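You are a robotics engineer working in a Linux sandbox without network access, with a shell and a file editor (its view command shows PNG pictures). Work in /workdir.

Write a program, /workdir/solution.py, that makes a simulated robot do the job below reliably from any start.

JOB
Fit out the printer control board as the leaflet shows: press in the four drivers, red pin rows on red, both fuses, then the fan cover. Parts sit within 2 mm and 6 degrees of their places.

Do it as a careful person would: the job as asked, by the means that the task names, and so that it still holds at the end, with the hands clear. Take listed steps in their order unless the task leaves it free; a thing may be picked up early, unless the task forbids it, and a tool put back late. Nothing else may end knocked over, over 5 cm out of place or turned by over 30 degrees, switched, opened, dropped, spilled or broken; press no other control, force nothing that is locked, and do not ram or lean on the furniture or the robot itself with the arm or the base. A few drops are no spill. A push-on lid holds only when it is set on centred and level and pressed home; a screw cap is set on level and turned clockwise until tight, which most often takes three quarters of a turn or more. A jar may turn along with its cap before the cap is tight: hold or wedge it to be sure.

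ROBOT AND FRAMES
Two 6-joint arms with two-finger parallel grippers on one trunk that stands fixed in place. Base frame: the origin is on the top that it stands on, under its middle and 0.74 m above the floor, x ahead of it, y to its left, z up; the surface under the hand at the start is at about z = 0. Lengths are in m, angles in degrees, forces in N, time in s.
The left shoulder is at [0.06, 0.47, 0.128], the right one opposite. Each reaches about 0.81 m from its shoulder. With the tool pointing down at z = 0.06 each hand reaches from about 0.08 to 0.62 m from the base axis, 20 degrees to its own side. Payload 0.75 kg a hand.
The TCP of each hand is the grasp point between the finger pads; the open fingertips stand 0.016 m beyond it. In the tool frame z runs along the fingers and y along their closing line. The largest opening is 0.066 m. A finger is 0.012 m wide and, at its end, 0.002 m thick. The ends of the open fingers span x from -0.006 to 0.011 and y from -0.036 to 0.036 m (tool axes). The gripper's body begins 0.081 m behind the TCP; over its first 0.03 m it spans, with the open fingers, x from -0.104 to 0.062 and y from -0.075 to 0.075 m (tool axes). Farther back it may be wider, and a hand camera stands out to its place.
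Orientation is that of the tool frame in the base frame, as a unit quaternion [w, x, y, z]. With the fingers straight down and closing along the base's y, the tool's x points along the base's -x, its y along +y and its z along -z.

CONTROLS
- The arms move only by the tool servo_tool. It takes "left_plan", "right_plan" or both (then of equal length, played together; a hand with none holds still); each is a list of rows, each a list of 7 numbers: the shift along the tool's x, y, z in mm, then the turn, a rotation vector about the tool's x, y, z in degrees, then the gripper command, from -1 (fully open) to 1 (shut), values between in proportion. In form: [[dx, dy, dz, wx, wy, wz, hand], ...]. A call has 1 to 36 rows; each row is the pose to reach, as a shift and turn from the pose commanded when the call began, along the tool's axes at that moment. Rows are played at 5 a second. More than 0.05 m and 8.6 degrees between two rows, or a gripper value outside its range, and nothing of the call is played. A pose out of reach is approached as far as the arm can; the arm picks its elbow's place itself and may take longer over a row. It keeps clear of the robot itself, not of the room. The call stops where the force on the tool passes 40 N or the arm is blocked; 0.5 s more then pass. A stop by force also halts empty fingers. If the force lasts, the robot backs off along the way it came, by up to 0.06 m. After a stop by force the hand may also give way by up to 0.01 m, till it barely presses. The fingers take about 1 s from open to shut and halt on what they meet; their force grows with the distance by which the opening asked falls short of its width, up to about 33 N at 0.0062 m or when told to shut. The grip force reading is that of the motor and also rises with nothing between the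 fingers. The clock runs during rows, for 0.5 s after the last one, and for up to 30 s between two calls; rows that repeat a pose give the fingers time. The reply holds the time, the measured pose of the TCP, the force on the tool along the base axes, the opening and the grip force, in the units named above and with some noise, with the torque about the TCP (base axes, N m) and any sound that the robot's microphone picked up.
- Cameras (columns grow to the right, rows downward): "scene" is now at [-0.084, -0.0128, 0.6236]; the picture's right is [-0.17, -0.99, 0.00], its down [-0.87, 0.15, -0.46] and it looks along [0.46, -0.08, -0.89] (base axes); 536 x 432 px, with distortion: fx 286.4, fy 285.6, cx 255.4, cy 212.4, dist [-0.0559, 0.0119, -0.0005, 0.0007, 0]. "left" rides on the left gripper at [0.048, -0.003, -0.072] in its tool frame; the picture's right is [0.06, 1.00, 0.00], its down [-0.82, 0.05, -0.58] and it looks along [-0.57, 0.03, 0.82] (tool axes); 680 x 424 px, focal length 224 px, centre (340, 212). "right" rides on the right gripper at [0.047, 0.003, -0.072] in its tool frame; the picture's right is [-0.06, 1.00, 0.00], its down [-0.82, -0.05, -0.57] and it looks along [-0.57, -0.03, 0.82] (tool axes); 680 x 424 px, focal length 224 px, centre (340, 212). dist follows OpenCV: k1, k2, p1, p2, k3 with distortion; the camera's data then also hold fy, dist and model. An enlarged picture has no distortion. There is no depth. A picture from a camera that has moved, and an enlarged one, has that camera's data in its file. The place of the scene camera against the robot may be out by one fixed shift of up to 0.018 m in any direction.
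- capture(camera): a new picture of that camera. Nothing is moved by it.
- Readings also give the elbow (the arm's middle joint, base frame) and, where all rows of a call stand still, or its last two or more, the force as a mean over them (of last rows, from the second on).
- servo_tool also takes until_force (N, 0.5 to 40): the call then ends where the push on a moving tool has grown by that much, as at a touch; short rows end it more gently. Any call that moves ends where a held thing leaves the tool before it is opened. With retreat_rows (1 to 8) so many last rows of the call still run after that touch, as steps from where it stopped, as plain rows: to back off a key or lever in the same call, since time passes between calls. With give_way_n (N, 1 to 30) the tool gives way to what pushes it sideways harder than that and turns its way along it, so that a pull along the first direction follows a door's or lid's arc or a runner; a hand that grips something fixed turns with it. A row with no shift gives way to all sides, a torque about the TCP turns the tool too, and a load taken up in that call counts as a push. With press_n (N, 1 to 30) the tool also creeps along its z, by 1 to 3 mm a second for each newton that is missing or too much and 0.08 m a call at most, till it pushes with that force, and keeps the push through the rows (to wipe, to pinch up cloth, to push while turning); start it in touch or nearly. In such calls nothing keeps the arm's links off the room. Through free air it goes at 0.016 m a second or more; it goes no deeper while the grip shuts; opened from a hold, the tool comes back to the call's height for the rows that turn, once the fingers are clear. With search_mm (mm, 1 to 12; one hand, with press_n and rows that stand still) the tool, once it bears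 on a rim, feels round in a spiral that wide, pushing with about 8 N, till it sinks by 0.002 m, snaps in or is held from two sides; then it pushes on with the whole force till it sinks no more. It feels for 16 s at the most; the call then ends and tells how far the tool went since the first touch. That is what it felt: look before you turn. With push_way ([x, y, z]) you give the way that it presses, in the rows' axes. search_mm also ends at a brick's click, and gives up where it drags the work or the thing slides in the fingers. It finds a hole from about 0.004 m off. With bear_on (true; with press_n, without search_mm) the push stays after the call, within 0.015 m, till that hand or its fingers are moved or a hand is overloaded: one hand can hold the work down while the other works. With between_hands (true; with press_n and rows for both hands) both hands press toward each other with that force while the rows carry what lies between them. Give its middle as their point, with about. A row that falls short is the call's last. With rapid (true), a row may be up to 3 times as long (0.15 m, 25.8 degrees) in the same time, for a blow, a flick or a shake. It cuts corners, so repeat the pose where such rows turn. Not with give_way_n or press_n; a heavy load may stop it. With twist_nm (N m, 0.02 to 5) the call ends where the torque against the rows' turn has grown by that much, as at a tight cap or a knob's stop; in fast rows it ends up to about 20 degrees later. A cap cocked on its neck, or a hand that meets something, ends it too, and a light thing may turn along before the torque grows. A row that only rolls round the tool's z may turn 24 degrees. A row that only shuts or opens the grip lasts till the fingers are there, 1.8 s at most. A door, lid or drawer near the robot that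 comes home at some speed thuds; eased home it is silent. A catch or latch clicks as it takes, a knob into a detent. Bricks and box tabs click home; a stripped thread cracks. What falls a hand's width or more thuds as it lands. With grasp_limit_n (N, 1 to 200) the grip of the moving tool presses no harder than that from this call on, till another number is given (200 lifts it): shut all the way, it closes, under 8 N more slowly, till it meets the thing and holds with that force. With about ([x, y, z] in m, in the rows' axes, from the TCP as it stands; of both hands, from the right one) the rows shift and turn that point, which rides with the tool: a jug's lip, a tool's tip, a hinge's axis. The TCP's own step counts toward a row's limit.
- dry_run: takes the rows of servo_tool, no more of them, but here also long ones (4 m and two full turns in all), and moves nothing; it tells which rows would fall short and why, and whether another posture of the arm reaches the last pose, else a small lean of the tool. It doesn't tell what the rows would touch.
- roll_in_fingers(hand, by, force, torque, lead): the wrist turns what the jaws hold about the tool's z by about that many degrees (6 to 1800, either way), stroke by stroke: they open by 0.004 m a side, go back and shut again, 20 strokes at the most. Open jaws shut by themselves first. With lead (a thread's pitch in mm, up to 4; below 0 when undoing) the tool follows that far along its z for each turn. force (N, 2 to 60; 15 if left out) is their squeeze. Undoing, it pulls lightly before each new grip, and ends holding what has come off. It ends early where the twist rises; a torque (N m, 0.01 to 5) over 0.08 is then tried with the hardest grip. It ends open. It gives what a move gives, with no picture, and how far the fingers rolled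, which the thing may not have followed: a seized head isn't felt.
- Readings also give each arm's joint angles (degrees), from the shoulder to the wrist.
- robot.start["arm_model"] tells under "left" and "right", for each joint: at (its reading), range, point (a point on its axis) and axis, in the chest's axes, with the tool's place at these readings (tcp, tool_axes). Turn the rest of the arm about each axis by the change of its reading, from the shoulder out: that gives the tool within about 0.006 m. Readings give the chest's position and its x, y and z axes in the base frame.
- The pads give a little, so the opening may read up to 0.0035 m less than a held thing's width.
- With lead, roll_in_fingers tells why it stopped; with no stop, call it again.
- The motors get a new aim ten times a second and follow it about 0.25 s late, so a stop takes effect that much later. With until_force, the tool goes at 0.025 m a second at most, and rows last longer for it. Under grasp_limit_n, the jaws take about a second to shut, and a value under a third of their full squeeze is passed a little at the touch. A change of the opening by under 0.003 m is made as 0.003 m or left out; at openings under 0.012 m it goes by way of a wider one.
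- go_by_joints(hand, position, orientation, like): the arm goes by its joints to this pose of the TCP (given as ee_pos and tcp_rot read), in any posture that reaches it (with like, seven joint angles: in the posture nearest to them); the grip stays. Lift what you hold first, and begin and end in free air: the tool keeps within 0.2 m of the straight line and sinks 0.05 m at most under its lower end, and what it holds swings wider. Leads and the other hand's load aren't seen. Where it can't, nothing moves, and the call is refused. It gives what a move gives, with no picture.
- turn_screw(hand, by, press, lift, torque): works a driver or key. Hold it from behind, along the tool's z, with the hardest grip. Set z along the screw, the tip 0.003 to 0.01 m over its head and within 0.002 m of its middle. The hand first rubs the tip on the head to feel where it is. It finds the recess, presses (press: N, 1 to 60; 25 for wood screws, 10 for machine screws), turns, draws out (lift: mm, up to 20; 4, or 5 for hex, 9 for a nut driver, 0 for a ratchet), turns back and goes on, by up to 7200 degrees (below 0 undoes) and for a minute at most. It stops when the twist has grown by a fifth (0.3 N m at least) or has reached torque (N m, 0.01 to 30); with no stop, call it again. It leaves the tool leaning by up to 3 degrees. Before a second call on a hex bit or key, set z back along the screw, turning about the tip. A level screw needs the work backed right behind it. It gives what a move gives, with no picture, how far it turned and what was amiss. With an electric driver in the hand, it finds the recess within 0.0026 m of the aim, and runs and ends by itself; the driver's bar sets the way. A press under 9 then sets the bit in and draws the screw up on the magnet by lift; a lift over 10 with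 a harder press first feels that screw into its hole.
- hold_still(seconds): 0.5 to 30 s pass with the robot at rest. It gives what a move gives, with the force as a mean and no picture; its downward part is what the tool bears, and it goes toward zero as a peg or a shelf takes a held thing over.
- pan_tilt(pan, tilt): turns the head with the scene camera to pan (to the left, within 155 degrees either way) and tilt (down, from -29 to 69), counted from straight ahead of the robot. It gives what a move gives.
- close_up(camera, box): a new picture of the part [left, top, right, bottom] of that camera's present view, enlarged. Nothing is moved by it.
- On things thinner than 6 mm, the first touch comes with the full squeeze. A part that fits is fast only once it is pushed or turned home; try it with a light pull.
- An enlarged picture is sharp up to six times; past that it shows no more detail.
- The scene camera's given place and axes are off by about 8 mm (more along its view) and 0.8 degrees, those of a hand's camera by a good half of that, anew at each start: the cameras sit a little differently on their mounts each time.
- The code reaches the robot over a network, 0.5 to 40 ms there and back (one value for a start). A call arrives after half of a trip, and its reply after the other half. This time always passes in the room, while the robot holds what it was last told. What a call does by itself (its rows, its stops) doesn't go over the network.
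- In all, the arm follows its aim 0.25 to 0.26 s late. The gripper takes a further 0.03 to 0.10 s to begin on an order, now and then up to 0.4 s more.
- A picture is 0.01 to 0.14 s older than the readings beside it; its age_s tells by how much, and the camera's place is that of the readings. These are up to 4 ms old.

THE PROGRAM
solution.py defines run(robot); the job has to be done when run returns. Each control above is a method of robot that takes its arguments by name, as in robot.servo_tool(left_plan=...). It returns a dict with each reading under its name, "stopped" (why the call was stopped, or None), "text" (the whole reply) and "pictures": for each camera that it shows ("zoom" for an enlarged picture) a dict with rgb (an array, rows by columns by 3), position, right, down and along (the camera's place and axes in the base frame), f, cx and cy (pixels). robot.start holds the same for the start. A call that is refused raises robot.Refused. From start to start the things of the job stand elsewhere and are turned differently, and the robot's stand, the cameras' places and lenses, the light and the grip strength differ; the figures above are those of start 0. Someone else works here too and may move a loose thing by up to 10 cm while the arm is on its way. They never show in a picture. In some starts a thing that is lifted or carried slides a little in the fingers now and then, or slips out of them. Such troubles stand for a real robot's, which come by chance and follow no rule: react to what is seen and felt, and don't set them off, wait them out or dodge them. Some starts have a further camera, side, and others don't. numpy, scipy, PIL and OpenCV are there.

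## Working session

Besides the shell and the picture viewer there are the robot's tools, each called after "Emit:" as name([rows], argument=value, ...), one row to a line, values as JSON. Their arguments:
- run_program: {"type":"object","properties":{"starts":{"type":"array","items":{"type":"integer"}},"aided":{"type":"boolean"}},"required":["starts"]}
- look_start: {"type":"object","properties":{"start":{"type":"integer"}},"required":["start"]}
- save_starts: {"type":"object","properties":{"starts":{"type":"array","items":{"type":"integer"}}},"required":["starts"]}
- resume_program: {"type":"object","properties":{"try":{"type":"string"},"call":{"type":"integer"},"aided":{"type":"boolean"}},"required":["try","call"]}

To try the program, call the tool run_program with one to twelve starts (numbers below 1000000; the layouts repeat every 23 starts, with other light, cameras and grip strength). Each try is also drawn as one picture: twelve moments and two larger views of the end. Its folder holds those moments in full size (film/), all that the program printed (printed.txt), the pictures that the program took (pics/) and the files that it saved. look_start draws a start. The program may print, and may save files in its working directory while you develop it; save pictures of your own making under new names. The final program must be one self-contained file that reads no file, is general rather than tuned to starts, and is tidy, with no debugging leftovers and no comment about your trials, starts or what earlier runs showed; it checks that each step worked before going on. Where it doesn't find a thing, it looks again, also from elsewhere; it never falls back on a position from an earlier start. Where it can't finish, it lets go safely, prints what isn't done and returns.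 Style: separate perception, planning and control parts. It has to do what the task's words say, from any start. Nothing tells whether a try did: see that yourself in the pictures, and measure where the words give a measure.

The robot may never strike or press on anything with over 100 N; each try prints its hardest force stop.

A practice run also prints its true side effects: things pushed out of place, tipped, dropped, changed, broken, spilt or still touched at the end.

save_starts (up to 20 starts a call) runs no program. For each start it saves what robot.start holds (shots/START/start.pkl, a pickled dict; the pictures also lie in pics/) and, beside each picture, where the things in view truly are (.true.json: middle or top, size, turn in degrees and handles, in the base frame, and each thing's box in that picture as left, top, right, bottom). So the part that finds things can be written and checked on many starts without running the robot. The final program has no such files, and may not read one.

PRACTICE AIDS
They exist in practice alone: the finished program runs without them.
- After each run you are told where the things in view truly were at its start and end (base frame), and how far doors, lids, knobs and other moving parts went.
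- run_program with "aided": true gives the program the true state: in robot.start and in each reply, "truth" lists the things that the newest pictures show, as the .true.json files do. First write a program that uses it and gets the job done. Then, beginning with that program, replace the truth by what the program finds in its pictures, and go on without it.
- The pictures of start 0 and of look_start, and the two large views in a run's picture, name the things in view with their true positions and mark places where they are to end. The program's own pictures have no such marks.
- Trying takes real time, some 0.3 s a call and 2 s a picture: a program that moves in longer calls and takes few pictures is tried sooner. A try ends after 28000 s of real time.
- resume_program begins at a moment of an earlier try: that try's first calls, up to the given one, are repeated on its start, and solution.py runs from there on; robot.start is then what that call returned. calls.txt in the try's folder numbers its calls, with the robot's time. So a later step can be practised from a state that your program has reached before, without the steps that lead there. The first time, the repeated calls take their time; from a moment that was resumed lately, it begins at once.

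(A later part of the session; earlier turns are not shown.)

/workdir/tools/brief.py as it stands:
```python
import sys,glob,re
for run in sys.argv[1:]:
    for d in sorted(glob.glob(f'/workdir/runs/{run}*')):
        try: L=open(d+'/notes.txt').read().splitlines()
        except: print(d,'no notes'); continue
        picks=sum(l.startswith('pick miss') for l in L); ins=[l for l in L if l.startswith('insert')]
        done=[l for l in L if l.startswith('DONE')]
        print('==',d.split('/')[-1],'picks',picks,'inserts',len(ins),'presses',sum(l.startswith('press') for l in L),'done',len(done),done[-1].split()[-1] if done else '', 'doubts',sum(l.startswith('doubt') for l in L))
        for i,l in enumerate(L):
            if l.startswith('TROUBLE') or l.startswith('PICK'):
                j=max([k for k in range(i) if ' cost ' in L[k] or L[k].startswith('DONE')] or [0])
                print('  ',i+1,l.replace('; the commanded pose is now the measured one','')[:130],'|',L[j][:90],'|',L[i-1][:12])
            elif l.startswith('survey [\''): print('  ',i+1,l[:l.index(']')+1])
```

Emit:
run_program(starts=[1,2,4,7,8,10,12])

```text
start 1: the program ran to its end; ended at 1225 s after 723 calls; force stops 0; side effects: none; picture: runs/036_start1/film.png
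truly, at the start (base frame, m): white motor driver middle [0.17, -0.349, 0.008], turned -122.0 degrees; white motor driver middle [0.457, -0.218, 0.008], turned -30.0 degrees; purple motor driver middle [0.35, -0.257, 0.008], turned 174.0 degrees; green motor driver middle [0.461, -0.033, 0.008], turned -70.0 degrees; red blade fuse middle [0.334, -0.126, 0.007], turned -28.0 degrees; blue blade fuse middle [0.416, -0.034, 0.002], turned -81.0 degrees; fan cover middle [0.376, 0.127, 0.024], turned -9.0 degrees; fuse holder middle [0.235, -0.198, 0.006], turned -90.0 degrees; yellow air duct middle [0.364, 0.231, 0.011], turned -90.0 degrees; green air duct middle [0.42, 0.241, 0.011], turned -90.0 degrees; control board leaflet middle [0.61, -0.036, 0.133], turned -94.0 degrees; fan shroud middle [0.39, 0.31, 0.023], turned -90.0 degrees; carriage front plate middle [0.27, 0.325, 0.014], turned -90.0 degrees; hot end middle [0.403, 0.375, 0.011], turned -90.0 degrees
truly, at the end (base frame, m): white motor driver middle [0.125, -0.26, 0.008], turned -50.0 degrees; white motor driver middle [0.328, 0.018, 0.025], turned -91.0 degrees; purple motor driver middle [0.35, -0.257, 0.008], turned 174.0 degrees; green motor driver middle [0.461, -0.033, 0.008], turned -70.0 degrees; red blade fuse middle [0.334, -0.126, 0.007], turned -28.0 degrees; blue blade fuse middle [0.416, -0.034, 0.002], turned -81.0 degrees; fan cover middle [0.376, 0.127, 0.024], turned -9.0 degrees; wheel spacer middle [0.217, 0.449, 0.005], turned 90.0 degrees; carriage front plate middle [0.27, 0.325, 0.014], turned -90.0 degrees; wheel spacer middle [0.217, 0.493, 0.005], turned 90.0 degrees; carriage back plate middle [0.31, 0.515, 0.027], turned -90.0 degrees; hot end middle [0.403,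 0.375, 0.011], turned -90.0 degrees; wheel spacer middle [0.217, 0.537, 0.005], turned 90.0 degrees; hot end clamp middle [0.425, 0.44, 0.013], turned -90.0 degrees; fan shroud middle [0.39, 0.31, 0.023], turned -90.0 degrees; wheel spacer middle [0.217, 0.581, 0.005], turned 90.0 degrees
Not done: driver Y, driver Z, driver E, 10 A fuse, 15 A fuse, fan cover

start 2: the program ran to its end; ended at 2038 s after 1670 calls; force stops 0; side effects: none; picture: runs/036_start2/film.png
truly, at the start (base frame, m): white motor driver middle [0.451, -0.282, 0.008], turned -46.0 degrees; white motor driver middle [0.116, -0.171, 0.008], turned 47.0 degrees; purple motor driver middle [0.112, -0.004, 0.008], turned 103.0 degrees; green motor driver middle [0.245, -0.317, 0.008], turned 65.0 degrees; red blade fuse middle [0.314, -0.186, 0.002], turned 126.0 degrees; blue blade fuse middle [0.462, -0.047, 0.002], turned -180.0 degrees; fan cover middle [0.419, 0.094, 0.024], turned 117.0 degrees; yellow air duct middle [0.364, 0.231, 0.011], turned -90.0 degrees; fuse holder middle [0.235, -0.198, 0.006], turned -90.0 degrees; green air duct middle [0.42, 0.241, 0.011], turned -90.0 degrees; control board leaflet middle [0.614, 0.029, 0.133], turned -91.0 degrees; fan shroud middle [0.39, 0.31, 0.023], turned -90.0 degrees; carriage front plate middle [0.27, 0.325, 0.014], turned -90.0 degrees; hot end middle [0.403, 0.375, 0.011], turned -90.0 degrees; hot end clamp middle [0.425, 0.44, 0.013], turned -90.0 degrees
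truly, at the end (base frame, m): white motor driver middle [0.328, 0.018, 0.025], turned -90.0 degrees; white motor driver middle [0.328, -0.014, 0.025], turned -91.0 degrees; purple motor driver middle [0.328, -0.046, 0.025], turned -89.0 degrees; green motor driver middle [0.328, -0.078, 0.025], turned -89.0 degrees; red blade fuse middle [0.276, 0.015, 0.022], turned 90.0 degrees; fan cover middle [0.419, 0.094, 0.024], turned 117.0 degrees; wheel spacer middle [0.217, 0.449, 0.005], turned 90.0 degrees; carriage front plate middle [0.27, 0.325, 0.014], turned -90.0 degrees; wheel spacer middle [0.217, 0.493, 0.005], turned 90.0 degrees; carriage back plate middle [0.31, 0.515, 0.027], turned -90.0 degrees; hot end middle [0.403, 0.375, 0.011], turned -90.0 degrees; wheel spacer middle [0.217, 0.537, 0.005], turned 90.0 degrees; hot end clamp middle [0.425, 0.44, 0.013], turned -90.0 degrees; fan shroud middle [0.39, 0.31, 0.023], turned -90.0 degrees; wheel spacer middle [0.217, 0.581, 0.005], turned 90.0 degrees; hot end fan middle [0.425, 0.515, 0.005], turned -90.0 degrees
Looking again: the red fuse is not where it was
Looking again: the blue fuse is not where it was
Looking again: the blue fuse was not found
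Looking again: the blue fuse was not found
Looking again: the blue fuse was not found
Looking again: the blue fuse was not found
Looking again: the blue fuse was not found
Looking again: the blue fuse was not found
Not done: 15 A fuse, fan cover

start 4: the program ran to its end; ended at 999 s after 870 calls; force stops 0; side effects: none; picture: runs/036_start4/film.png
truly, at the start (base frame, m): white motor driver middle [0.186, -0.239, 0.008], turned 58.0 degrees; white motor driver middle [0.409, -0.21, 0.008], turned -5.0 degrees; purple motor driver middle [0.427, 0.118, 0.008], turned -91.0 degrees; green motor driver middle [0.226, 0.019, 0.008], turned -131.0 degrees; red blade fuse middle [0.196, -0.049, 0.002], turned 132.0 degrees; blue blade fuse middle [0.377, 0.071, 0.006], turned 4.0 degrees; fan cover middle [0.186, 0.186, 0.024], turned 75.0 degrees; fuse holder middle [0.235, -0.148, 0.006], turned -90.0 degrees; yellow air duct middle [0.364, 0.281, 0.011], turned -90.0 degrees; green air duct middle [0.42, 0.291, 0.011], turned -90.0 degrees; fan shroud middle [0.39, 0.36, 0.023], turned -90.0 degrees; carriage front plate middle [0.27, 0.375, 0.014], turned -90.0 degrees; control board leaflet middle [0.598, 0.057, 0.133], turned -94.0 degrees; hot end middle [0.403, 0.425, 0.011], turned -90.0 degrees; hot end clamp middle [0.425, 0.49, 0.013], turned -90.0 degrees; wheel spacer middle [0.217, 0.499, 0.005], turned 90.0 degrees
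truly, at the end (base frame, m): red blade fuse middle [0.276, 0.066, 0.024], turned -91.0 degrees; blue blade fuse middle [0.276, 0.025, 0.022], turned 90.0 degrees; fan cover middle [0.328, 0.02, 0.034], turned 90.0 degrees; carriage front plate middle [0.27, 0.375, 0.014], turned -90.0 degrees; wheel spacer middle [0.217, 0.499, 0.005], turned 90.0 degrees; fan shroud middle [0.39, 0.36, 0.023], turned -90.0 degrees; wheel spacer middle [0.217, 0.543, 0.005], turned 90.0 degrees; hot end middle [0.403, 0.425, 0.011], turned -90.0 degrees; carriage back plate middle [0.31, 0.565, 0.027], turned -90.0 degrees; yellow air duct middle [0.364, 0.281, 0.011], turned -90.0 degrees; hot end clamp middle [0.425, 0.49, 0.013], turned -90.0 degrees; wheel spacer middle [0.217, 0.587, 0.005], turned 90.0 degrees; green air duct middle [0.42, 0.291, 0.011], turned -90.0 degrees; wheel spacer middle [0.217, 0.631, 0.005], turned 90.0 degrees; hot end fan middle [0.425, 0.565, 0.005], turned -90.0 degrees; fan guard middle [0.425, 0.637, 0.004], turned -90.0 degrees
Looking again: the blue fuse is not seen in the fingers
All parts are pressed home.

start 7: the program ran to its end; ended at 1267 s after 1154 calls; force stops 0; side effects: none; picture: runs/036_start7/film.png
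truly, at the start (base frame, m): white motor driver middle [0.264, -0.29, 0.008], turned -63.0 degrees; white motor driver middle [0.111, -0.001, 0.008], turned -93.0 degrees; purple motor driver middle [0.423, -0.123, 0.008], turned 101.0 degrees; green motor driver middle [0.375, -0.129, 0.008], turned -1.0 degrees; red blade fuse middle [0.424, -0.013, 0.002], turned 60.0 degrees; blue blade fuse middle [0.195, -0.199, 0.007], turned -82.0 degrees; fan cover middle [0.193, 0.203, 0.024], turned -180.0 degrees; control board leaflet middle [0.575, 0.08, 0.133], turned -90.0 degrees; yellow air duct middle [0.364, 0.281, 0.011], turned -90.0 degrees; fuse holder middle [0.216, -0.168, 0.006], turned -103.0 degrees; green air duct middle [0.42, 0.291, 0.011], turned -90.0 degrees; fan shroud middle [0.39, 0.36, 0.023], turned -90.0 degrees; carriage front plate middle [0.27, 0.375, 0.014], turned -90.0 degrees; hot end middle [0.403, 0.425, 0.011], turned -90.0 degrees
truly, at the end (base frame, m): white motor driver middle [0.328, 0.068, 0.025], turned -91.0 degrees; white motor driver middle [0.14, 0.058, 0.008], turned 152.0 degrees; purple motor driver middle [0.423, -0.123, 0.008], turned 101.0 degrees; green motor driver middle [0.375, -0.129, 0.008], turned -1.0 degrees; red blade fuse middle [0.424, -0.013, 0.002], turned 60.0 degrees; blue blade fuse middle [0.195, -0.199, 0.007], turned -82.0 degrees; fan cover middle [0.193, 0.203, 0.024], turned -180.0 degrees; carriage front plate middle [0.27, 0.375, 0.014], turned -90.0 degrees; wheel spacer middle [0.217, 0.499, 0.005], turned 90.0 degrees; fan shroud middle [0.39, 0.36, 0.023], turned -90.0 degrees; hot end middle [0.403, 0.425, 0.011], turned -90.0 degrees; wheel spacer middle [0.217, 0.543, 0.005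], turned 90.0 degrees; carriage back plate middle [0.31, 0.565, 0.027], turned -90.0 degrees; yellow air duct middle [0.364, 0.281, 0.011], turned -90.0 degrees; hot end clamp middle [0.425, 0.49, 0.013], turned -90.0 degrees; wheel spacer middle [0.217, 0.587, 0.005], turned 90.0 degrees
Not done: driver Y, driver Z, driver E, 10 A fuse, 15 A fuse, fan cover

start 8: the program ran to its end; ended at 813 s after 788 calls; force stops 0; side effects: none; picture: runs/036_start8/film.png
truly, at the start (base frame, m): white motor driver middle [0.34, -0.32, 0.008], turned -102.0 degrees; white motor driver middle [0.136, -0.319, 0.008], turned 4.0 degrees; purple motor driver middle [0.196, -0.324, 0.008], turned 8.0 degrees; green motor driver middle [0.329, -0.229, 0.008], turned -83.0 degrees; red blade fuse middle [0.131, -0.24, 0.002], turned 20.0 degrees; blue blade fuse middle [0.173, -0.079, 0.002], turned 66.0 degrees; fan cover middle [0.248, 0.12, 0.024], turned 160.0 degrees; hot end fan middle [0.425, 0.465, 0.005], turned -90.0 degrees; hot end clamp middle [0.425, 0.39, 0.013], turned -90.0 degrees; carriage back plate middle [0.31, 0.465, 0.027], turned -90.0 degrees; fan guard middle [0.425, 0.537, 0.004], turned -90.0 degrees; thumb nut middle [0.39, 0.6, 0.007], turned 90.0 degrees; hot end middle [0.403, 0.325, 0.011], turned -90.0 degrees; thumb nut middle [0.337, 0.6, 0.007], turned 90.0 degrees; print head leaflet middle [0.619, 0.465, 0.133], turned -90.0 degrees; carriage wheel middle [0.281, 0.6, 0.005], turned 90.0 degrees
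truly, at the end (base frame, m): white motor driver middle [0.328, -0.064, 0.025], turned -90.0 degrees; purple motor driver middle [0.328, -0.096, 0.025], turned -90.0 degrees; green motor driver middle [0.328, -0.128, 0.025], turned -90.0 degrees; red blade fuse middle [0.276, -0.035, 0.023], turned 88.0 degrees; blue blade fuse middle [0.276, -0.075, 0.023], turned 90.0 degrees; fan cover middle [0.328, -0.08, 0.034], turned 90.0 degrees; carriage back plate middle [0.31, 0.465, 0.027], turned -90.0 degrees; wheel spacer middle [0.217, 0.399, 0.005], turned 90.0 degrees; wheel spacer middle [0.217, 0.443, 0.005], turned 90.0 degrees; wheel spacer middle [0.217, 0.487, 0.005], turned 90.0 degrees; wheel spacer middle [0.217, 0.531, 0.005], turned 90.0 degrees; carriage front plate middle [0.27, 0.275, 0.014], turned -90.0 degrees; hot end clamp middle [0.425, 0.39, 0.013], turned -90.0 degrees; hot end middle [0.403, 0.325, 0.011], turned -90.0 degrees; hot end fan middle [0.425, 0.465, 0.005], turned -90.0 degrees; fuse holder middle [0.235, -0.248, 0.006], turned -90.0 degrees
All parts are pressed home.

start 10: the program ran to its end; ended at 1659 s after 1577 calls; force stops 0; side effects: none; picture: runs/036_start10/film.png
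truly, at the start (base frame, m): white motor driver middle [0.442, -0.047, 0.008], turned -154.0 degrees; white motor driver middle [0.091, -0.104, 0.008], turned -89.0 degrees; purple motor driver middle [0.432, -0.178, 0.008], turned -142.0 degrees; green motor driver middle [0.423, -0.251, 0.008], turned 101.0 degrees; red blade fuse middle [0.342, -0.147, 0.002], turned -28.0 degrees; blue blade fuse middle [0.265, -0.317, 0.002], turned 152.0 degrees; fan cover middle [0.248, 0.071, 0.029], turned 48.0 degrees; yellow air duct middle [0.364, 0.231, 0.011], turned -90.0 degrees; fuse holder middle [0.235, -0.198, 0.006], turned -90.0 degrees; green air duct middle [0.42, 0.241, 0.011], turned -90.0 degrees; control board leaflet middle [0.598, -0.04, 0.133], turned -88.0 degrees; fan shroud middle [0.39, 0.31, 0.023], turned -90.0 degrees; carriage front plate middle [0.27, 0.325, 0.014], turned -90.0 degrees; hot end middle [0.403, 0.375, 0.011], turned -90.0 degrees; hot end clamp middle [0.425, 0.44, 0.013], turned -90.0 degrees
truly, at the end (base frame, m): white motor driver middle [0.328, 0.018, 0.025], turned -88.0 degrees; white motor driver middle [0.328, -0.014, 0.025], turned -90.0 degrees; purple motor driver middle [0.328, -0.046, 0.025], turned -90.0 degrees; green motor driver middle [0.328, -0.078, 0.025], turned -90.0 degrees; red blade fuse middle [0.106, -0.202, 0.002], turned -151.0 degrees; blue blade fuse middle [0.265, -0.317, 0.002], turned 152.0 degrees; fan cover middle [0.248, 0.071, 0.029], turned 48.0 degrees; wheel spacer middle [0.217, 0.449, 0.005], turned 90.0 degrees; wheel spacer middle [0.217, 0.493, 0.005], turned 90.0 degrees; carriage front plate middle [0.27, 0.325, 0.014], turned -90.0 degrees; carriage back plate middle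 [0.31, 0.515, 0.027], turned -90.0 degrees; wheel spacer middle [0.217, 0.537, 0.005], turned 90.0 degrees; hot end middle [0.403, 0.375, 0.011], turned -90.0 degrees; hot end clamp middle [0.425, 0.44, 0.013], turned -90.0 degrees; fan shroud middle [0.39, 0.31, 0.023], turned -90.0 degrees; wheel spacer middle [0.217, 0.581, 0.005], turned 90.0 degrees
Not done: 10 A fuse, 15 A fuse, fan cover

start 12: the program ran to its end; ended at 893 s after 820 calls; force stops 0; side effects: none; picture: runs/036_start12/film.png
truly, at the start (base frame, m): white motor driver middle [0.316, -0.26, 0.008], turned 131.0 degrees; white motor driver middle [0.138, -0.076, 0.008], turned 77.0 degrees; purple motor driver middle [0.458, -0.179, 0.008], turned -154.0 degrees; green motor driver middle [0.065, -0.12, 0.008], turned -178.0 degrees; red blade fuse middle [0.477, -0.111, 0.002], turned -79.0 degrees; blue blade fuse middle [0.181, -0.211, 0.002], turned -152.0 degrees; fan cover middle [0.271, 0.048, 0.029], turned 29.0 degrees; yellow air duct middle [0.364, 0.231, 0.011], turned -90.0 degrees; fuse holder middle [0.235, -0.198, 0.006], turned -90.0 degrees; green air duct middle [0.42, 0.241, 0.011], turned -90.0 degrees; control board leaflet middle [0.612, -0.084, 0.133], turned -90.0 degrees; fan shroud middle [0.39, 0.31, 0.023], turned -90.0 degrees; carriage front plate middle [0.27, 0.325, 0.014], turned -90.0 degrees; hot end middle [0.403, 0.375, 0.011], turned -90.0 degrees
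truly, at the end (base frame, m): white motor driver middle [0.328, 0.018, 0.025], turned -90.0 degrees; white motor driver middle [0.328, -0.014, 0.025], turned -91.0 degrees; purple motor driver middle [0.328, -0.046, 0.025], turned -90.0 degrees; green motor driver middle [0.328, -0.078, 0.025], turned -90.0 degrees; red blade fuse middle [0.276, 0.015, 0.023], turned 90.0 degrees; blue blade fuse middle [0.276, -0.025, 0.023], turned 90.0 degrees; fan cover middle [0.328, -0.03, 0.034], turned -90.0 degrees; wheel spacer middle [0.217, 0.449, 0.005], turned 90.0 degrees; wheel spacer middle [0.217, 0.493, 0.005], turned 90.0 degrees; carriage back plate middle [0.31, 0.515, 0.027], turned -90.0 degrees; carriage front plate middle [0.27, 0.325, 0.014], turned -90.0 degrees; wheel spacer middle [0.217, 0.537, 0.005], turned 90.0 degrees; hot end middle [0.403, 0.375, 0.011], turned -90.0 degrees; hot end clamp middle [0.425, 0.44, 0.013], turned -90.0 degrees; fan shroud middle [0.39, 0.31, 0.023], turned -90.0 degrees; wheel spacer middle [0.217, 0.581, 0.005], turned 90.0 degrees
All parts are pressed home.
```

```bash
cd /workdir; python3 tools/brief.py 036 | awk '{k=$2$3; if(/^==/){n=0} if(n++<7) print}' | cut -c1-210; grep -h -B1 -A3 "^insert" runs/036_start4/notes.txt | grep -v "^board" | tail -16 | cut -c1-180
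```

```text
== 036_start1 picks 4 inserts 1 presses 1 done 1 296.1 doubts 1
   41 PICK STALLED [ 17.09   8.21 -27.19] | whD(122,-260,7.5;-140,105) right grip0 tilt -37->54 to whD(120,-140,12.3;20,14) cost 2.42 | again 0.906 
   44 PICK STALLED [-85.76 -26.99 -79.61] | whD(121,-259,7.5;-140,105) right grip0 tilt 53->-38 to whD(120,-140,12.3;40,14) cost 2.98 | again 0.872 
   47 PICK STALLED [   7.55    7.86 -107.56] | whD(122,-259,7.5;-143,105) right grip0 tilt 3->3 to whD(120,-140,7.5;0,105) cost 3.55 | again 0.541 
   50 PICK STALLED [ -27.36    8.09 -103.21] | whD(122,-259,7.5;-140,105) right grip0 tilt 23->23 to whD(120,-260,7.5;-140,105) cost 3.85 | again 0.128 
   53 PICK STALLED [  36.34   13.05 -101.12] | whD(122,-259,7.5;-140,105) right grip0 tilt -17->-17 to whD(120,-260,7.5;0,105) cost 4.01 | again 0.227 
   56 PICK STALLED [ 57.23  17.71 -93.45] | whD(122,-260,7.5;-140,105) right grip0 tilt -33->58 to whD(120,-140,12.3;-80,14) cost 4.44 | again 0.049 
== 036_start10 picks 34 inserts 4 presses 4 done 4 632.2 doubts 0
   113 PICK STALLED [-44.87   6.51 -33.46] | reF(121,-207,2.2;-60,87) left grip1 tilt 55->-32 to SEAT cost 3.78 | again 4.217 
   270 PICK STALLED [-5.72  5.48 -3.73] | reF(118,-154,2.2;-120,87) right grip1 tilt 1->1 to reF(120,-160,2.2;-120,87) cost 5.01 | again 2.855 
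   273 PICK STALLED [-63.4    6.55 -49.73] | reF(115,-152,2.2;-121,87) left grip1 tilt 55->-32 to SEAT cost 5.28 | again 3.695 
   276 PICK STALLED [ -5.32   0.04 -39.56] | reF(119,-153,2.2;-121,87) left grip1 tilt 23->23 to reF(120,120,2.2;-140,87) cost 5.31 | again 1.021 
   279 PICK STALLED [-3.54  6.38 -1.56] | reF(118,-154,2.2;-121,87) right grip1 tilt 21->21 to reF(120,120,2.2;-140,87) cost 5.45 | again 3.61 0
== 036_start12 picks 13 inserts 7 presses 7 done 7 883.7 doubts 0
== 036_start2 picks 12 inserts 6 presses 6 done 5 743.2 doubts 118
   101 TROUBLE 623.8 the red fuse is not where it was | reF(321,-183,2.2;36,87) right grip1 tilt -43->44 to SEAT cost 3.19 | reF(321,-183
   138 TROUBLE 861.9 the blue fuse is not where it was | blF(120,-260,2.2;-40,87) right grip1 tilt -43->44 to SEAT cost 2.95 | press [4.61,
   158 survey ['blue fuse']
   159 TROUBLE 1053.7 the blue fuse was not found | blF(120,-260,2.2;-40,87) right grip1 tilt -43->44 to SEAT cost 2.95 | survey ['blu
   178 survey ['blue fuse']
   179 TROUBLE 1237.5 the blue fuse was not found | blF(120,-260,2.2;-40,87) right grip1 tilt -43->44 to SEAT cost 2.95 | survey ['blu
== 036_start4 picks 14 inserts 8 presses 7 done 7 989.7 doubts 0
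   130 TROUBLE 775.2 the blue fuse is not seen in the fingers | blF(140,-58,2.2;40,87) right grip1 tilt -43->44 to SEAT cost 2.95 | held 0.018 0
== 036_start7 picks 30 inserts 1 presses 1 done 1 244.5 doubts 0
   26 PICK STALLED [-4.67  0.05 -5.7 ] | whD(110,-1,7.5;176,105) right grip0 tilt 21->21 to whD(140,60,7.5;-100,105) cost 3.64 | again 1.502 
   36 PICK STALLED [ 4.42  2.37 -3.13] | whD(141,61,7.5;60,105) left grip0 tilt -41->50 to whD(140,60,12.3;80,14) cost 2.55 | again 1.41 0
== 036_start8 picks 12 inserts 7 presses 7 done 7 804.4 doubts 0
insert [0. 0. 0.] 0.228 [-0.82 -0.05  5.38] [-0.64  0.32  4.18] None
stands [ 0.2  -0.18  3.13] [  3.88  -1.44 179.02]
press [3.81, 3.62, 3.11, 0.31, 0.18] 16 True [ 0.2  1.3 15.2] [-0.89  2.92  0.18]
--
insert [0. 0. 0.] 0.281 [-0.78 -1.49  6.73] [-0.83 -1.4   6.72] [-0.54 -1.34  6.8 ] [ 4.31 -1.46  4.73] None
held 0.018 0.37 [-4.74  0.05  0.29] [  0.01 -11.57  -0.32]
TROUBLE 775.2 the blue fuse is not seen in the fingers
down [-0.67  3.85  8.15]
--
insert [0. 0. 0.] 0.401 [-0.71  0.6   8.29] [-0.93  0.23  6.21] [-0.72  0.01  4.13] None
stands [0.18 0.1  3.27] [0.43 3.03 0.09]
press [3.36, 2.93, 2.53, -0.97, -1.36] 16 True [ 2.4 -5.7 17.2] [-1.18  0.73 -1.36]
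--
insert [0. 0. 0.] 0.201 [ 0.27 -0.3   1.82] None
stands [0.44 0.34 1.59] [   0.98    0.17 -179.86]
press [1.61, 1.51, 1.4, 1.47, 0.46, 0.46] 19 True [ 2.  -4.3 21.7] [-0.82 -0.48  0.46]
```

```bash
cd /workdir; sed -n 22,44p runs/036_start1/notes.txt | cut -c1-170; echo; sed -n 22,52p runs/036_start7/notes.txt | cut -c1-170;
```

```text
held 0.013 0.956 [0.04 0.08 0.03] [ 0.01 -0.16 -0.02]
board 0.61 380 [-0.42 -0.39 -0.26] [0.01 0.01 0.04]
held 0.013 0.898 [ 0.   -0.03  0.01] [ 0.01  0.06 -0.03]
board 0.69 318 [-0.05 -0.38 -0.32] [0.06 0.07 0.02]
insert [0. 0. 0.] 0.187 [-0.04  0.54  5.01] [-0.03  0.67  4.99] [-1.17 -0.56  1.43] None
board 0.88 638 [-0.4  -0.26 -0.51] [ 0.11 -0.26  0.03]
stands [-0.15  0.22  1.57] [-0.17 -0.04 -0.86]
press [1.05, 0.76, -0.05, -0.14, -0.24] 16 True [ 2.  -3.  20.6] [ 0.1   0.3  -0.24]
after [-0.12  0.2   0.59] [-0.03 -0.07 -0.89]
DONE driver X 296.1
whD(168,-348,7.5;148,105) right grip0 tilt -7->-7 to whD(120,-260,7.5;-140,105) cost 3.77
again 1.385 0.09
take 0.788 389 [ 0.04 -0.34 -0.01] [ 0.1  -0.04  0.04]
pick miss [ 0.37  0.79 -0.01] opening 0.013
held 0.013 0.857 [-2.76 -0.17 -0.99] [-0.03  3.45  0.29]
held 0.013 0.859 [-0.08  0.    0.07] [0.01 0.16 0.1 ]
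down [ 2.   -0.19  0.69]
whD(122,-260,7.5;-140,105) right grip0 tilt -37->54 to whD(120,-140,12.3;20,14) cost 2.42
again 0.906 0.413
PICK STALLED [ 17.09   8.21 -27.19]
whD(121,-259,7.5;-140,105) right grip0 tilt 53->-38 to whD(120,-140,12.3;40,14) cost 2.98
again 0.872 2.147
PICK STALLED [-85.76 -26.99 -79.61]

after [-0.01  0.15  0.69] [-0.08 -0.06 -1.01]
DONE driver X 244.5
whD(110,-1,7.5;176,105) right grip0 tilt 21->21 to whD(140,60,7.5;-100,105) cost 3.64
again 1.502 0.403
PICK STALLED [-4.67  0.05 -5.7 ]
whD(110,-2,7.5;175,105) left grip0 tilt 7->7 to whD(140,60,7.5;60,105) cost 3.57
again 2.723 0.236
take 0.933 607 [ 0.39 -0.26 -1.42] [ 0.01 -0.03 -0.  ]
pick miss [ 0.49 -0.11  0.65] opening 0.013
held 0.013 0.921 [ 0.75  0.29 -0.19] [-0.06 -0.06  0.74]
held 0.013 0.853 [ 0.03 -0.04 -0.1 ] [-0.02  0.07  0.07]
down [ 1.01  0.94 -1.38]
whD(141,61,7.5;60,105) left grip0 tilt -41->50 to whD(140,60,12.3;80,14) cost 2.55
again 1.41 0.044
PICK STALLED [ 4.42  2.37 -3.13]
whD(140,61,7.5;60,105) left grip0 tilt 7->7 to whD(140,60,7.5;60,105) cost 3.57
again 2.402 0.748
take 0.855 542 [-0.01 -0.21 -1.1 ] [ 0.37 -0.27  0.11]
pick miss [ 0.82  0.14 -1.33] opening 0.013
held 0.013 0.838 [ 2.37 -0.1  -1.37] [ 0.05 -3.14 -1.12]
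held 0.013 0.838 [ 0.03  0.04 -0.07] [-0.01 -0.01 -0.25]
down [ 0.76  0.52 -0.42]
whD(141,61,7.5;60,105) left grip0 tilt 7->7 to whD(140,60,7.5;60,105) cost 3.57
again 1.442 0.374
take 0.853 540 [-0.27  0.17 -1.11] [ 0.35 -0.25  0.12]
pick miss [-0.34  0.4  -2.3 ] opening 0.013
held 0.013 0.871 [1.63 0.29 0.22] [0.09 0.35 0.41]
held 0.013 0.876 [ 0.01 -0.   -0.02] [0.03 0.02 0.01]
down [-0.02 -0.3  -1.56]
whD(140,60,7.5;60,105) left grip0 tilt 7->7 to whD(140,60,7.5;60,105) cost 3.57
again 1.282 0.304
```

```bash
cd /workdir && wc -l src/*.py exp/*.py && python3 tools/brief.py 036 | head -120
```

```text
   160 src/a_geometry.py
   296 src/b_vision.py
   160 src/c_models.py
   204 src/d_cameras.py
   311 src/e_scene.py
   261 src/f_planning.py
   214 src/h_control.py
   384 src/i_job.py
    12 exp/body.py
    24 exp/calib.py
    57 exp/common.py
     2 exp/e1.py
    16 exp/e2.py
     8 exp/e3.py
    24 exp/e4.py
    10 exp/e5.py
    22 exp/e6.py
    29 exp/e7.py
    31 exp/e8.py
    10 exp/full.py
    14 exp/joints.py
    23 exp/joints2.py
    25 exp/joints3.py
    21 exp/noise.py
    21 exp/settle.py
    27 exp/views.py
    24 exp/views2.py
  2390 total
== 036_start1 picks 4 inserts 1 presses 1 done 1 296.1 doubts 1
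   41 PICK STALLED [ 17.09   8.21 -27.19] | whD(122,-260,7.5;-140,105) right grip0 tilt -37->54 to whD(120,-140,12.3;20,14) cost 2.42 | again 0.906 
   44 PICK STALLED [-85.76 -26.99 -79.61] | whD(121,-259,7.5;-140,105) right grip0 tilt 53->-38 to whD(120,-140,12.3;40,14) cost 2.98 | again 0.872 
   47 PICK STALLED [   7.55    7.86 -107.56] | whD(122,-259,7.5;-143,105) right grip0 tilt 3->3 to whD(120,-140,7.5;0,105) cost 3.55 | again 0.541 
   50 PICK STALLED [ -27.36    8.09 -103.21] | whD(122,-259,7.5;-140,105) right grip0 tilt 23->23 to whD(120,-260,7.5;-140,105) cost 3.85 | again 0.128 
   53 PICK STALLED [  36.34   13.05 -101.12] | whD(122,-259,7.5;-140,105) right grip0 tilt -17->-17 to whD(120,-260,7.5;0,105) cost 4.01 | again 0.227 
   56 PICK STALLED [ 57.23  17.71 -93.45] | whD(122,-260,7.5;-140,105) right grip0 tilt -33->58 to whD(120,-140,12.3;-80,14) cost 4.44 | again 0.049 
   59 PICK STALLED [-89.15 -28.07 -82.56] | whD(122,-260,7.5;-141,105) right grip0 tilt 53->-38 to whD(120,-140,12.3;40,14) cost 4.68 | again 0.631 
   62 PICK STALLED [ -25.7     8.04 -109.39] | whD(122,-260,7.5;-142,105) right grip0 tilt 23->23 to whD(120,-260,7.5;-140,105) cost 5.35 | again 0.9 2.
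   65 PICK STALLED [  19.38    8.92 -107.6 ] | whD(122,-259,7.5;-140,105) right grip0 tilt -5->-5 to whD(120,-260,7.5;0,105) cost 5.50 | again 0.36 0
   68 PICK STALLED [ 57.72  16.35 -94.28] | whD(122,-259,7.5;-140,105) right grip0 tilt -33->58 to whD(120,-140,12.3;-80,14) cost 6.17 | again 0.302 
   71 PICK STALLED [-107.65  -32.35  -88.75] | whD(122,-260,7.5;-140,105) right grip0 tilt 57->-34 to whD(120,-140,12.3;40,14) cost 6.32 | again 0.676 
   74 PICK STALLED [  -9.85    9.91 -131.16] | whD(122,-260,7.5;-140,105) right grip0 tilt 11->11 to whD(120,-260,7.5;-140,105) cost 6.54 | again 0.84 0
   77 PICK STALLED [  37.34   13.09 -122.97] | whD(122,-259,7.5;-140,105) right grip0 tilt -13->-13 to whD(120,-260,7.5;0,105) cost 7.07 | again 0.307 
   80 PICK STALLED [ -32.9     7.74 -126.13] | whD(122,-260,7.5;-140,105) right grip0 tilt 23->23 to whD(120,-260,7.5;-140,105) cost 7.60 | again 0.378 
   83 PICK STALLED [-100.18  -28.56  -92.86] | whD(122,-259,7.5;-140,105) right grip0 tilt 53->-38 to whD(120,-140,12.3;40,14) cost 7.76 | again 0.905 
   86 PICK STALLED [  67.89   20.28 -115.38] | whD(122,-260,7.5;-140,105) right grip0 tilt -33->58 to whD(120,-140,12.3;-80,14) cost 8.16 | again 0.606 
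   89 PICK STALLED [   6.76    8.87 -132.62] | whD(122,-260,7.5;-141,105) right grip0 tilt 3->3 to whD(120,-140,7.5;0,105) cost 8.44 | again 0.233 
   92 PICK STALLED [  44.23   14.01 -120.51] | whD(122,-259,7.5;-140,105) right grip0 tilt -17->-17 to whD(120,-260,7.5;0,105) cost 9.09 | again 0.21 0
   95 PICK STALLED [-105.19  -31.45  -87.89] | whD(122,-260,7.5;-140,105) right grip0 tilt 57->-34 to whD(120,-140,12.3;40,14) cost 9.29 | again 0.769 
   98 PICK STALLED [ -32.5     5.93 -129.6 ] | whD(122,-260,7.5;-140,105) right grip0 tilt 23->23 to whD(120,-260,7.5;-140,105) cost 9.30 | again 0.753 
   101 PICK STALLED [  66.74   18.24 -109.96] | whD(122,-259,7.5;-140,105) right grip0 tilt -33->58 to whD(120,-140,12.3;-80,14) cost 10.1 | again 0.462 
   104 PICK STALLED [   6.25    7.35 -130.82] | whD(121,-259,7.5;-140,105) right grip0 tilt 3->3 to whD(120,-140,7.5;0,105) cost 10.34 | again 0.237 
   107 PICK STALLED [-112.96  -31.33  -91.67] | whD(122,-260,7.5;-140,105) right grip0 tilt 57->-34 to whD(120,-140,12.3;40,14) cost 10.87 | again 1.062 
   110 PICK STALLED [ -35.46    6.7  -135.06] | whD(123,-260,7.5;-140,105) right grip0 tilt 23->23 to whD(120,-260,7.5;-140,105) cost 11.0 | again 1.217 
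   113 PICK STALLED [  38.12   12.22 -131.7 ] | whD(122,-259,7.5;-140,105) right grip0 tilt -13->-13 to whD(120,-260,7.5;0,105) cost 11.19 | again 0.381 
   116 PICK STALLED [  87.91   26.4  -115.43] | whD(122,-259,7.5;-140,105) right grip0 tilt -41->50 to whD(120,-140,12.3;20,14) cost 11.79 | again 0.572 
   119 PICK STALLED [   0.63    9.34 -137.94] | whD(122,-260,7.5;-140,105) right grip0 tilt 7->7 to whD(120,-260,7.5;-140,105) cost 12.44 | again 0.405 
   122 PICK STALLED [  47.74   13.18 -127.73] | whD(122,-259,7.5;-140,105) right grip0 tilt -17->-17 to whD(120,-260,7.5;0,105) cost 12.76 | again 0.064 
   125 PICK STALLED [-110.07  -34.11  -90.93] | whD(122,-260,7.5;-140,105) right grip0 tilt 57->-34 to whD(120,-140,12.3;40,14) cost 12.78 | again 0.561 
== 036_start10 picks 34 inserts 4 presses 4 done 4 632.2 doubts 0
   113 PICK STALLED [-44.87   6.51 -33.46] | reF(121,-207,2.2;-60,87) left grip1 tilt 55->-32 to SEAT cost 3.78 | again 4.217 
   270 PICK STALLED [-5.72  5.48 -3.73] | reF(118,-154,2.2;-120,87) right grip1 tilt 1->1 to reF(120,-160,2.2;-120,87) cost 5.01 | again 2.855 
   273 PICK STALLED [-63.4    6.55 -49.73] | reF(115,-152,2.2;-121,87) left grip1 tilt 55->-32 to SEAT cost 5.28 | again 3.695 
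   276 PICK STALLED [ -5.32   0.04 -39.56] | reF(119,-153,2.2;-121,87) left grip1 tilt 23->23 to reF(120,120,2.2;-140,87) cost 5.31 | again 1.021 
   279 PICK STALLED [-3.54  6.38 -1.56] | reF(118,-154,2.2;-121,87) right grip1 tilt 21->21 to reF(120,120,2.2;-140,87) cost 5.45 | again 3.61 0
== 036_start12 picks 13 inserts 7 presses 7 done 7 883.7 doubts 0
== 036_start2 picks 12 inserts 6 presses 6 done 5 743.2 doubts 118
   101 TROUBLE 623.8 the red fuse is not where it was | reF(321,-183,2.2;36,87) right grip1 tilt -43->44 to SEAT cost 3.19 | reF(321,-183
   138 TROUBLE 861.9 the blue fuse is not where it was | blF(120,-260,2.2;-40,87) right grip1 tilt -43->44 to SEAT cost 2.95 | press [4.61,
   158 survey ['blue fuse']
   159 TROUBLE 1053.7 the blue fuse was not found | blF(120,-260,2.2;-40,87) right grip1 tilt -43->44 to SEAT cost 2.95 | survey ['blu
   178 survey ['blue fuse']
   179 TROUBLE 1237.5 the blue fuse was not found | blF(120,-260,2.2;-40,87) right grip1 tilt -43->44 to SEAT cost 2.95 | survey ['blu
   197 survey ['blue fuse']
   198 TROUBLE 1425.3 the blue fuse was not found | blF(120,-260,2.2;-40,87) right grip1 tilt -43->44 to SEAT cost 2.95 | survey ['blu
   219 survey ['blue fuse']
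   220 TROUBLE 1625.8 the blue fuse was not found | blF(120,-260,2.2;-40,87) right grip1 tilt -43->44 to SEAT cost 2.95 | survey ['blu
   240 survey ['blue fuse']
   241 TROUBLE 1802.7 the blue fuse was not found | blF(120,-260,2.2;-40,87) right grip1 tilt -43->44 to SEAT cost 2.95 | survey ['blu
   264 survey ['blue fuse']
   265 TROUBLE 2026.0 the blue fuse was not found | blF(120,-260,2.2;-40,87) right grip1 tilt -43->44 to SEAT cost 2.95 | survey ['blu
== 036_start4 picks 14 inserts 8 presses 7 done 7 989.7 doubts 0
   130 TROUBLE 775.2 the blue fuse is not seen in the fingers | blF(140,-58,2.2;40,87) right grip1 tilt -43->44 to SEAT cost 2.95 | held 0.018 0
== 036_start7 picks 30 inserts 1 presses 1 done 1 244.5 doubts 0
   26 PICK STALLED [-4.67  0.05 -5.7 ] | whD(110,-1,7.5;176,105) right grip0 tilt 21->21 to whD(140,60,7.5;-100,105) cost 3.64 | again 1.502 
   36 PICK STALLED [ 4.42  2.37 -3.13] | whD(141,61,7.5;60,105) left grip0 tilt -41->50 to whD(140,60,12.3;80,14) cost 2.55 | again 1.41 0
== 036_start8 picks 12 inserts 7 presses 7 done 7 804.4 doubts 0
```

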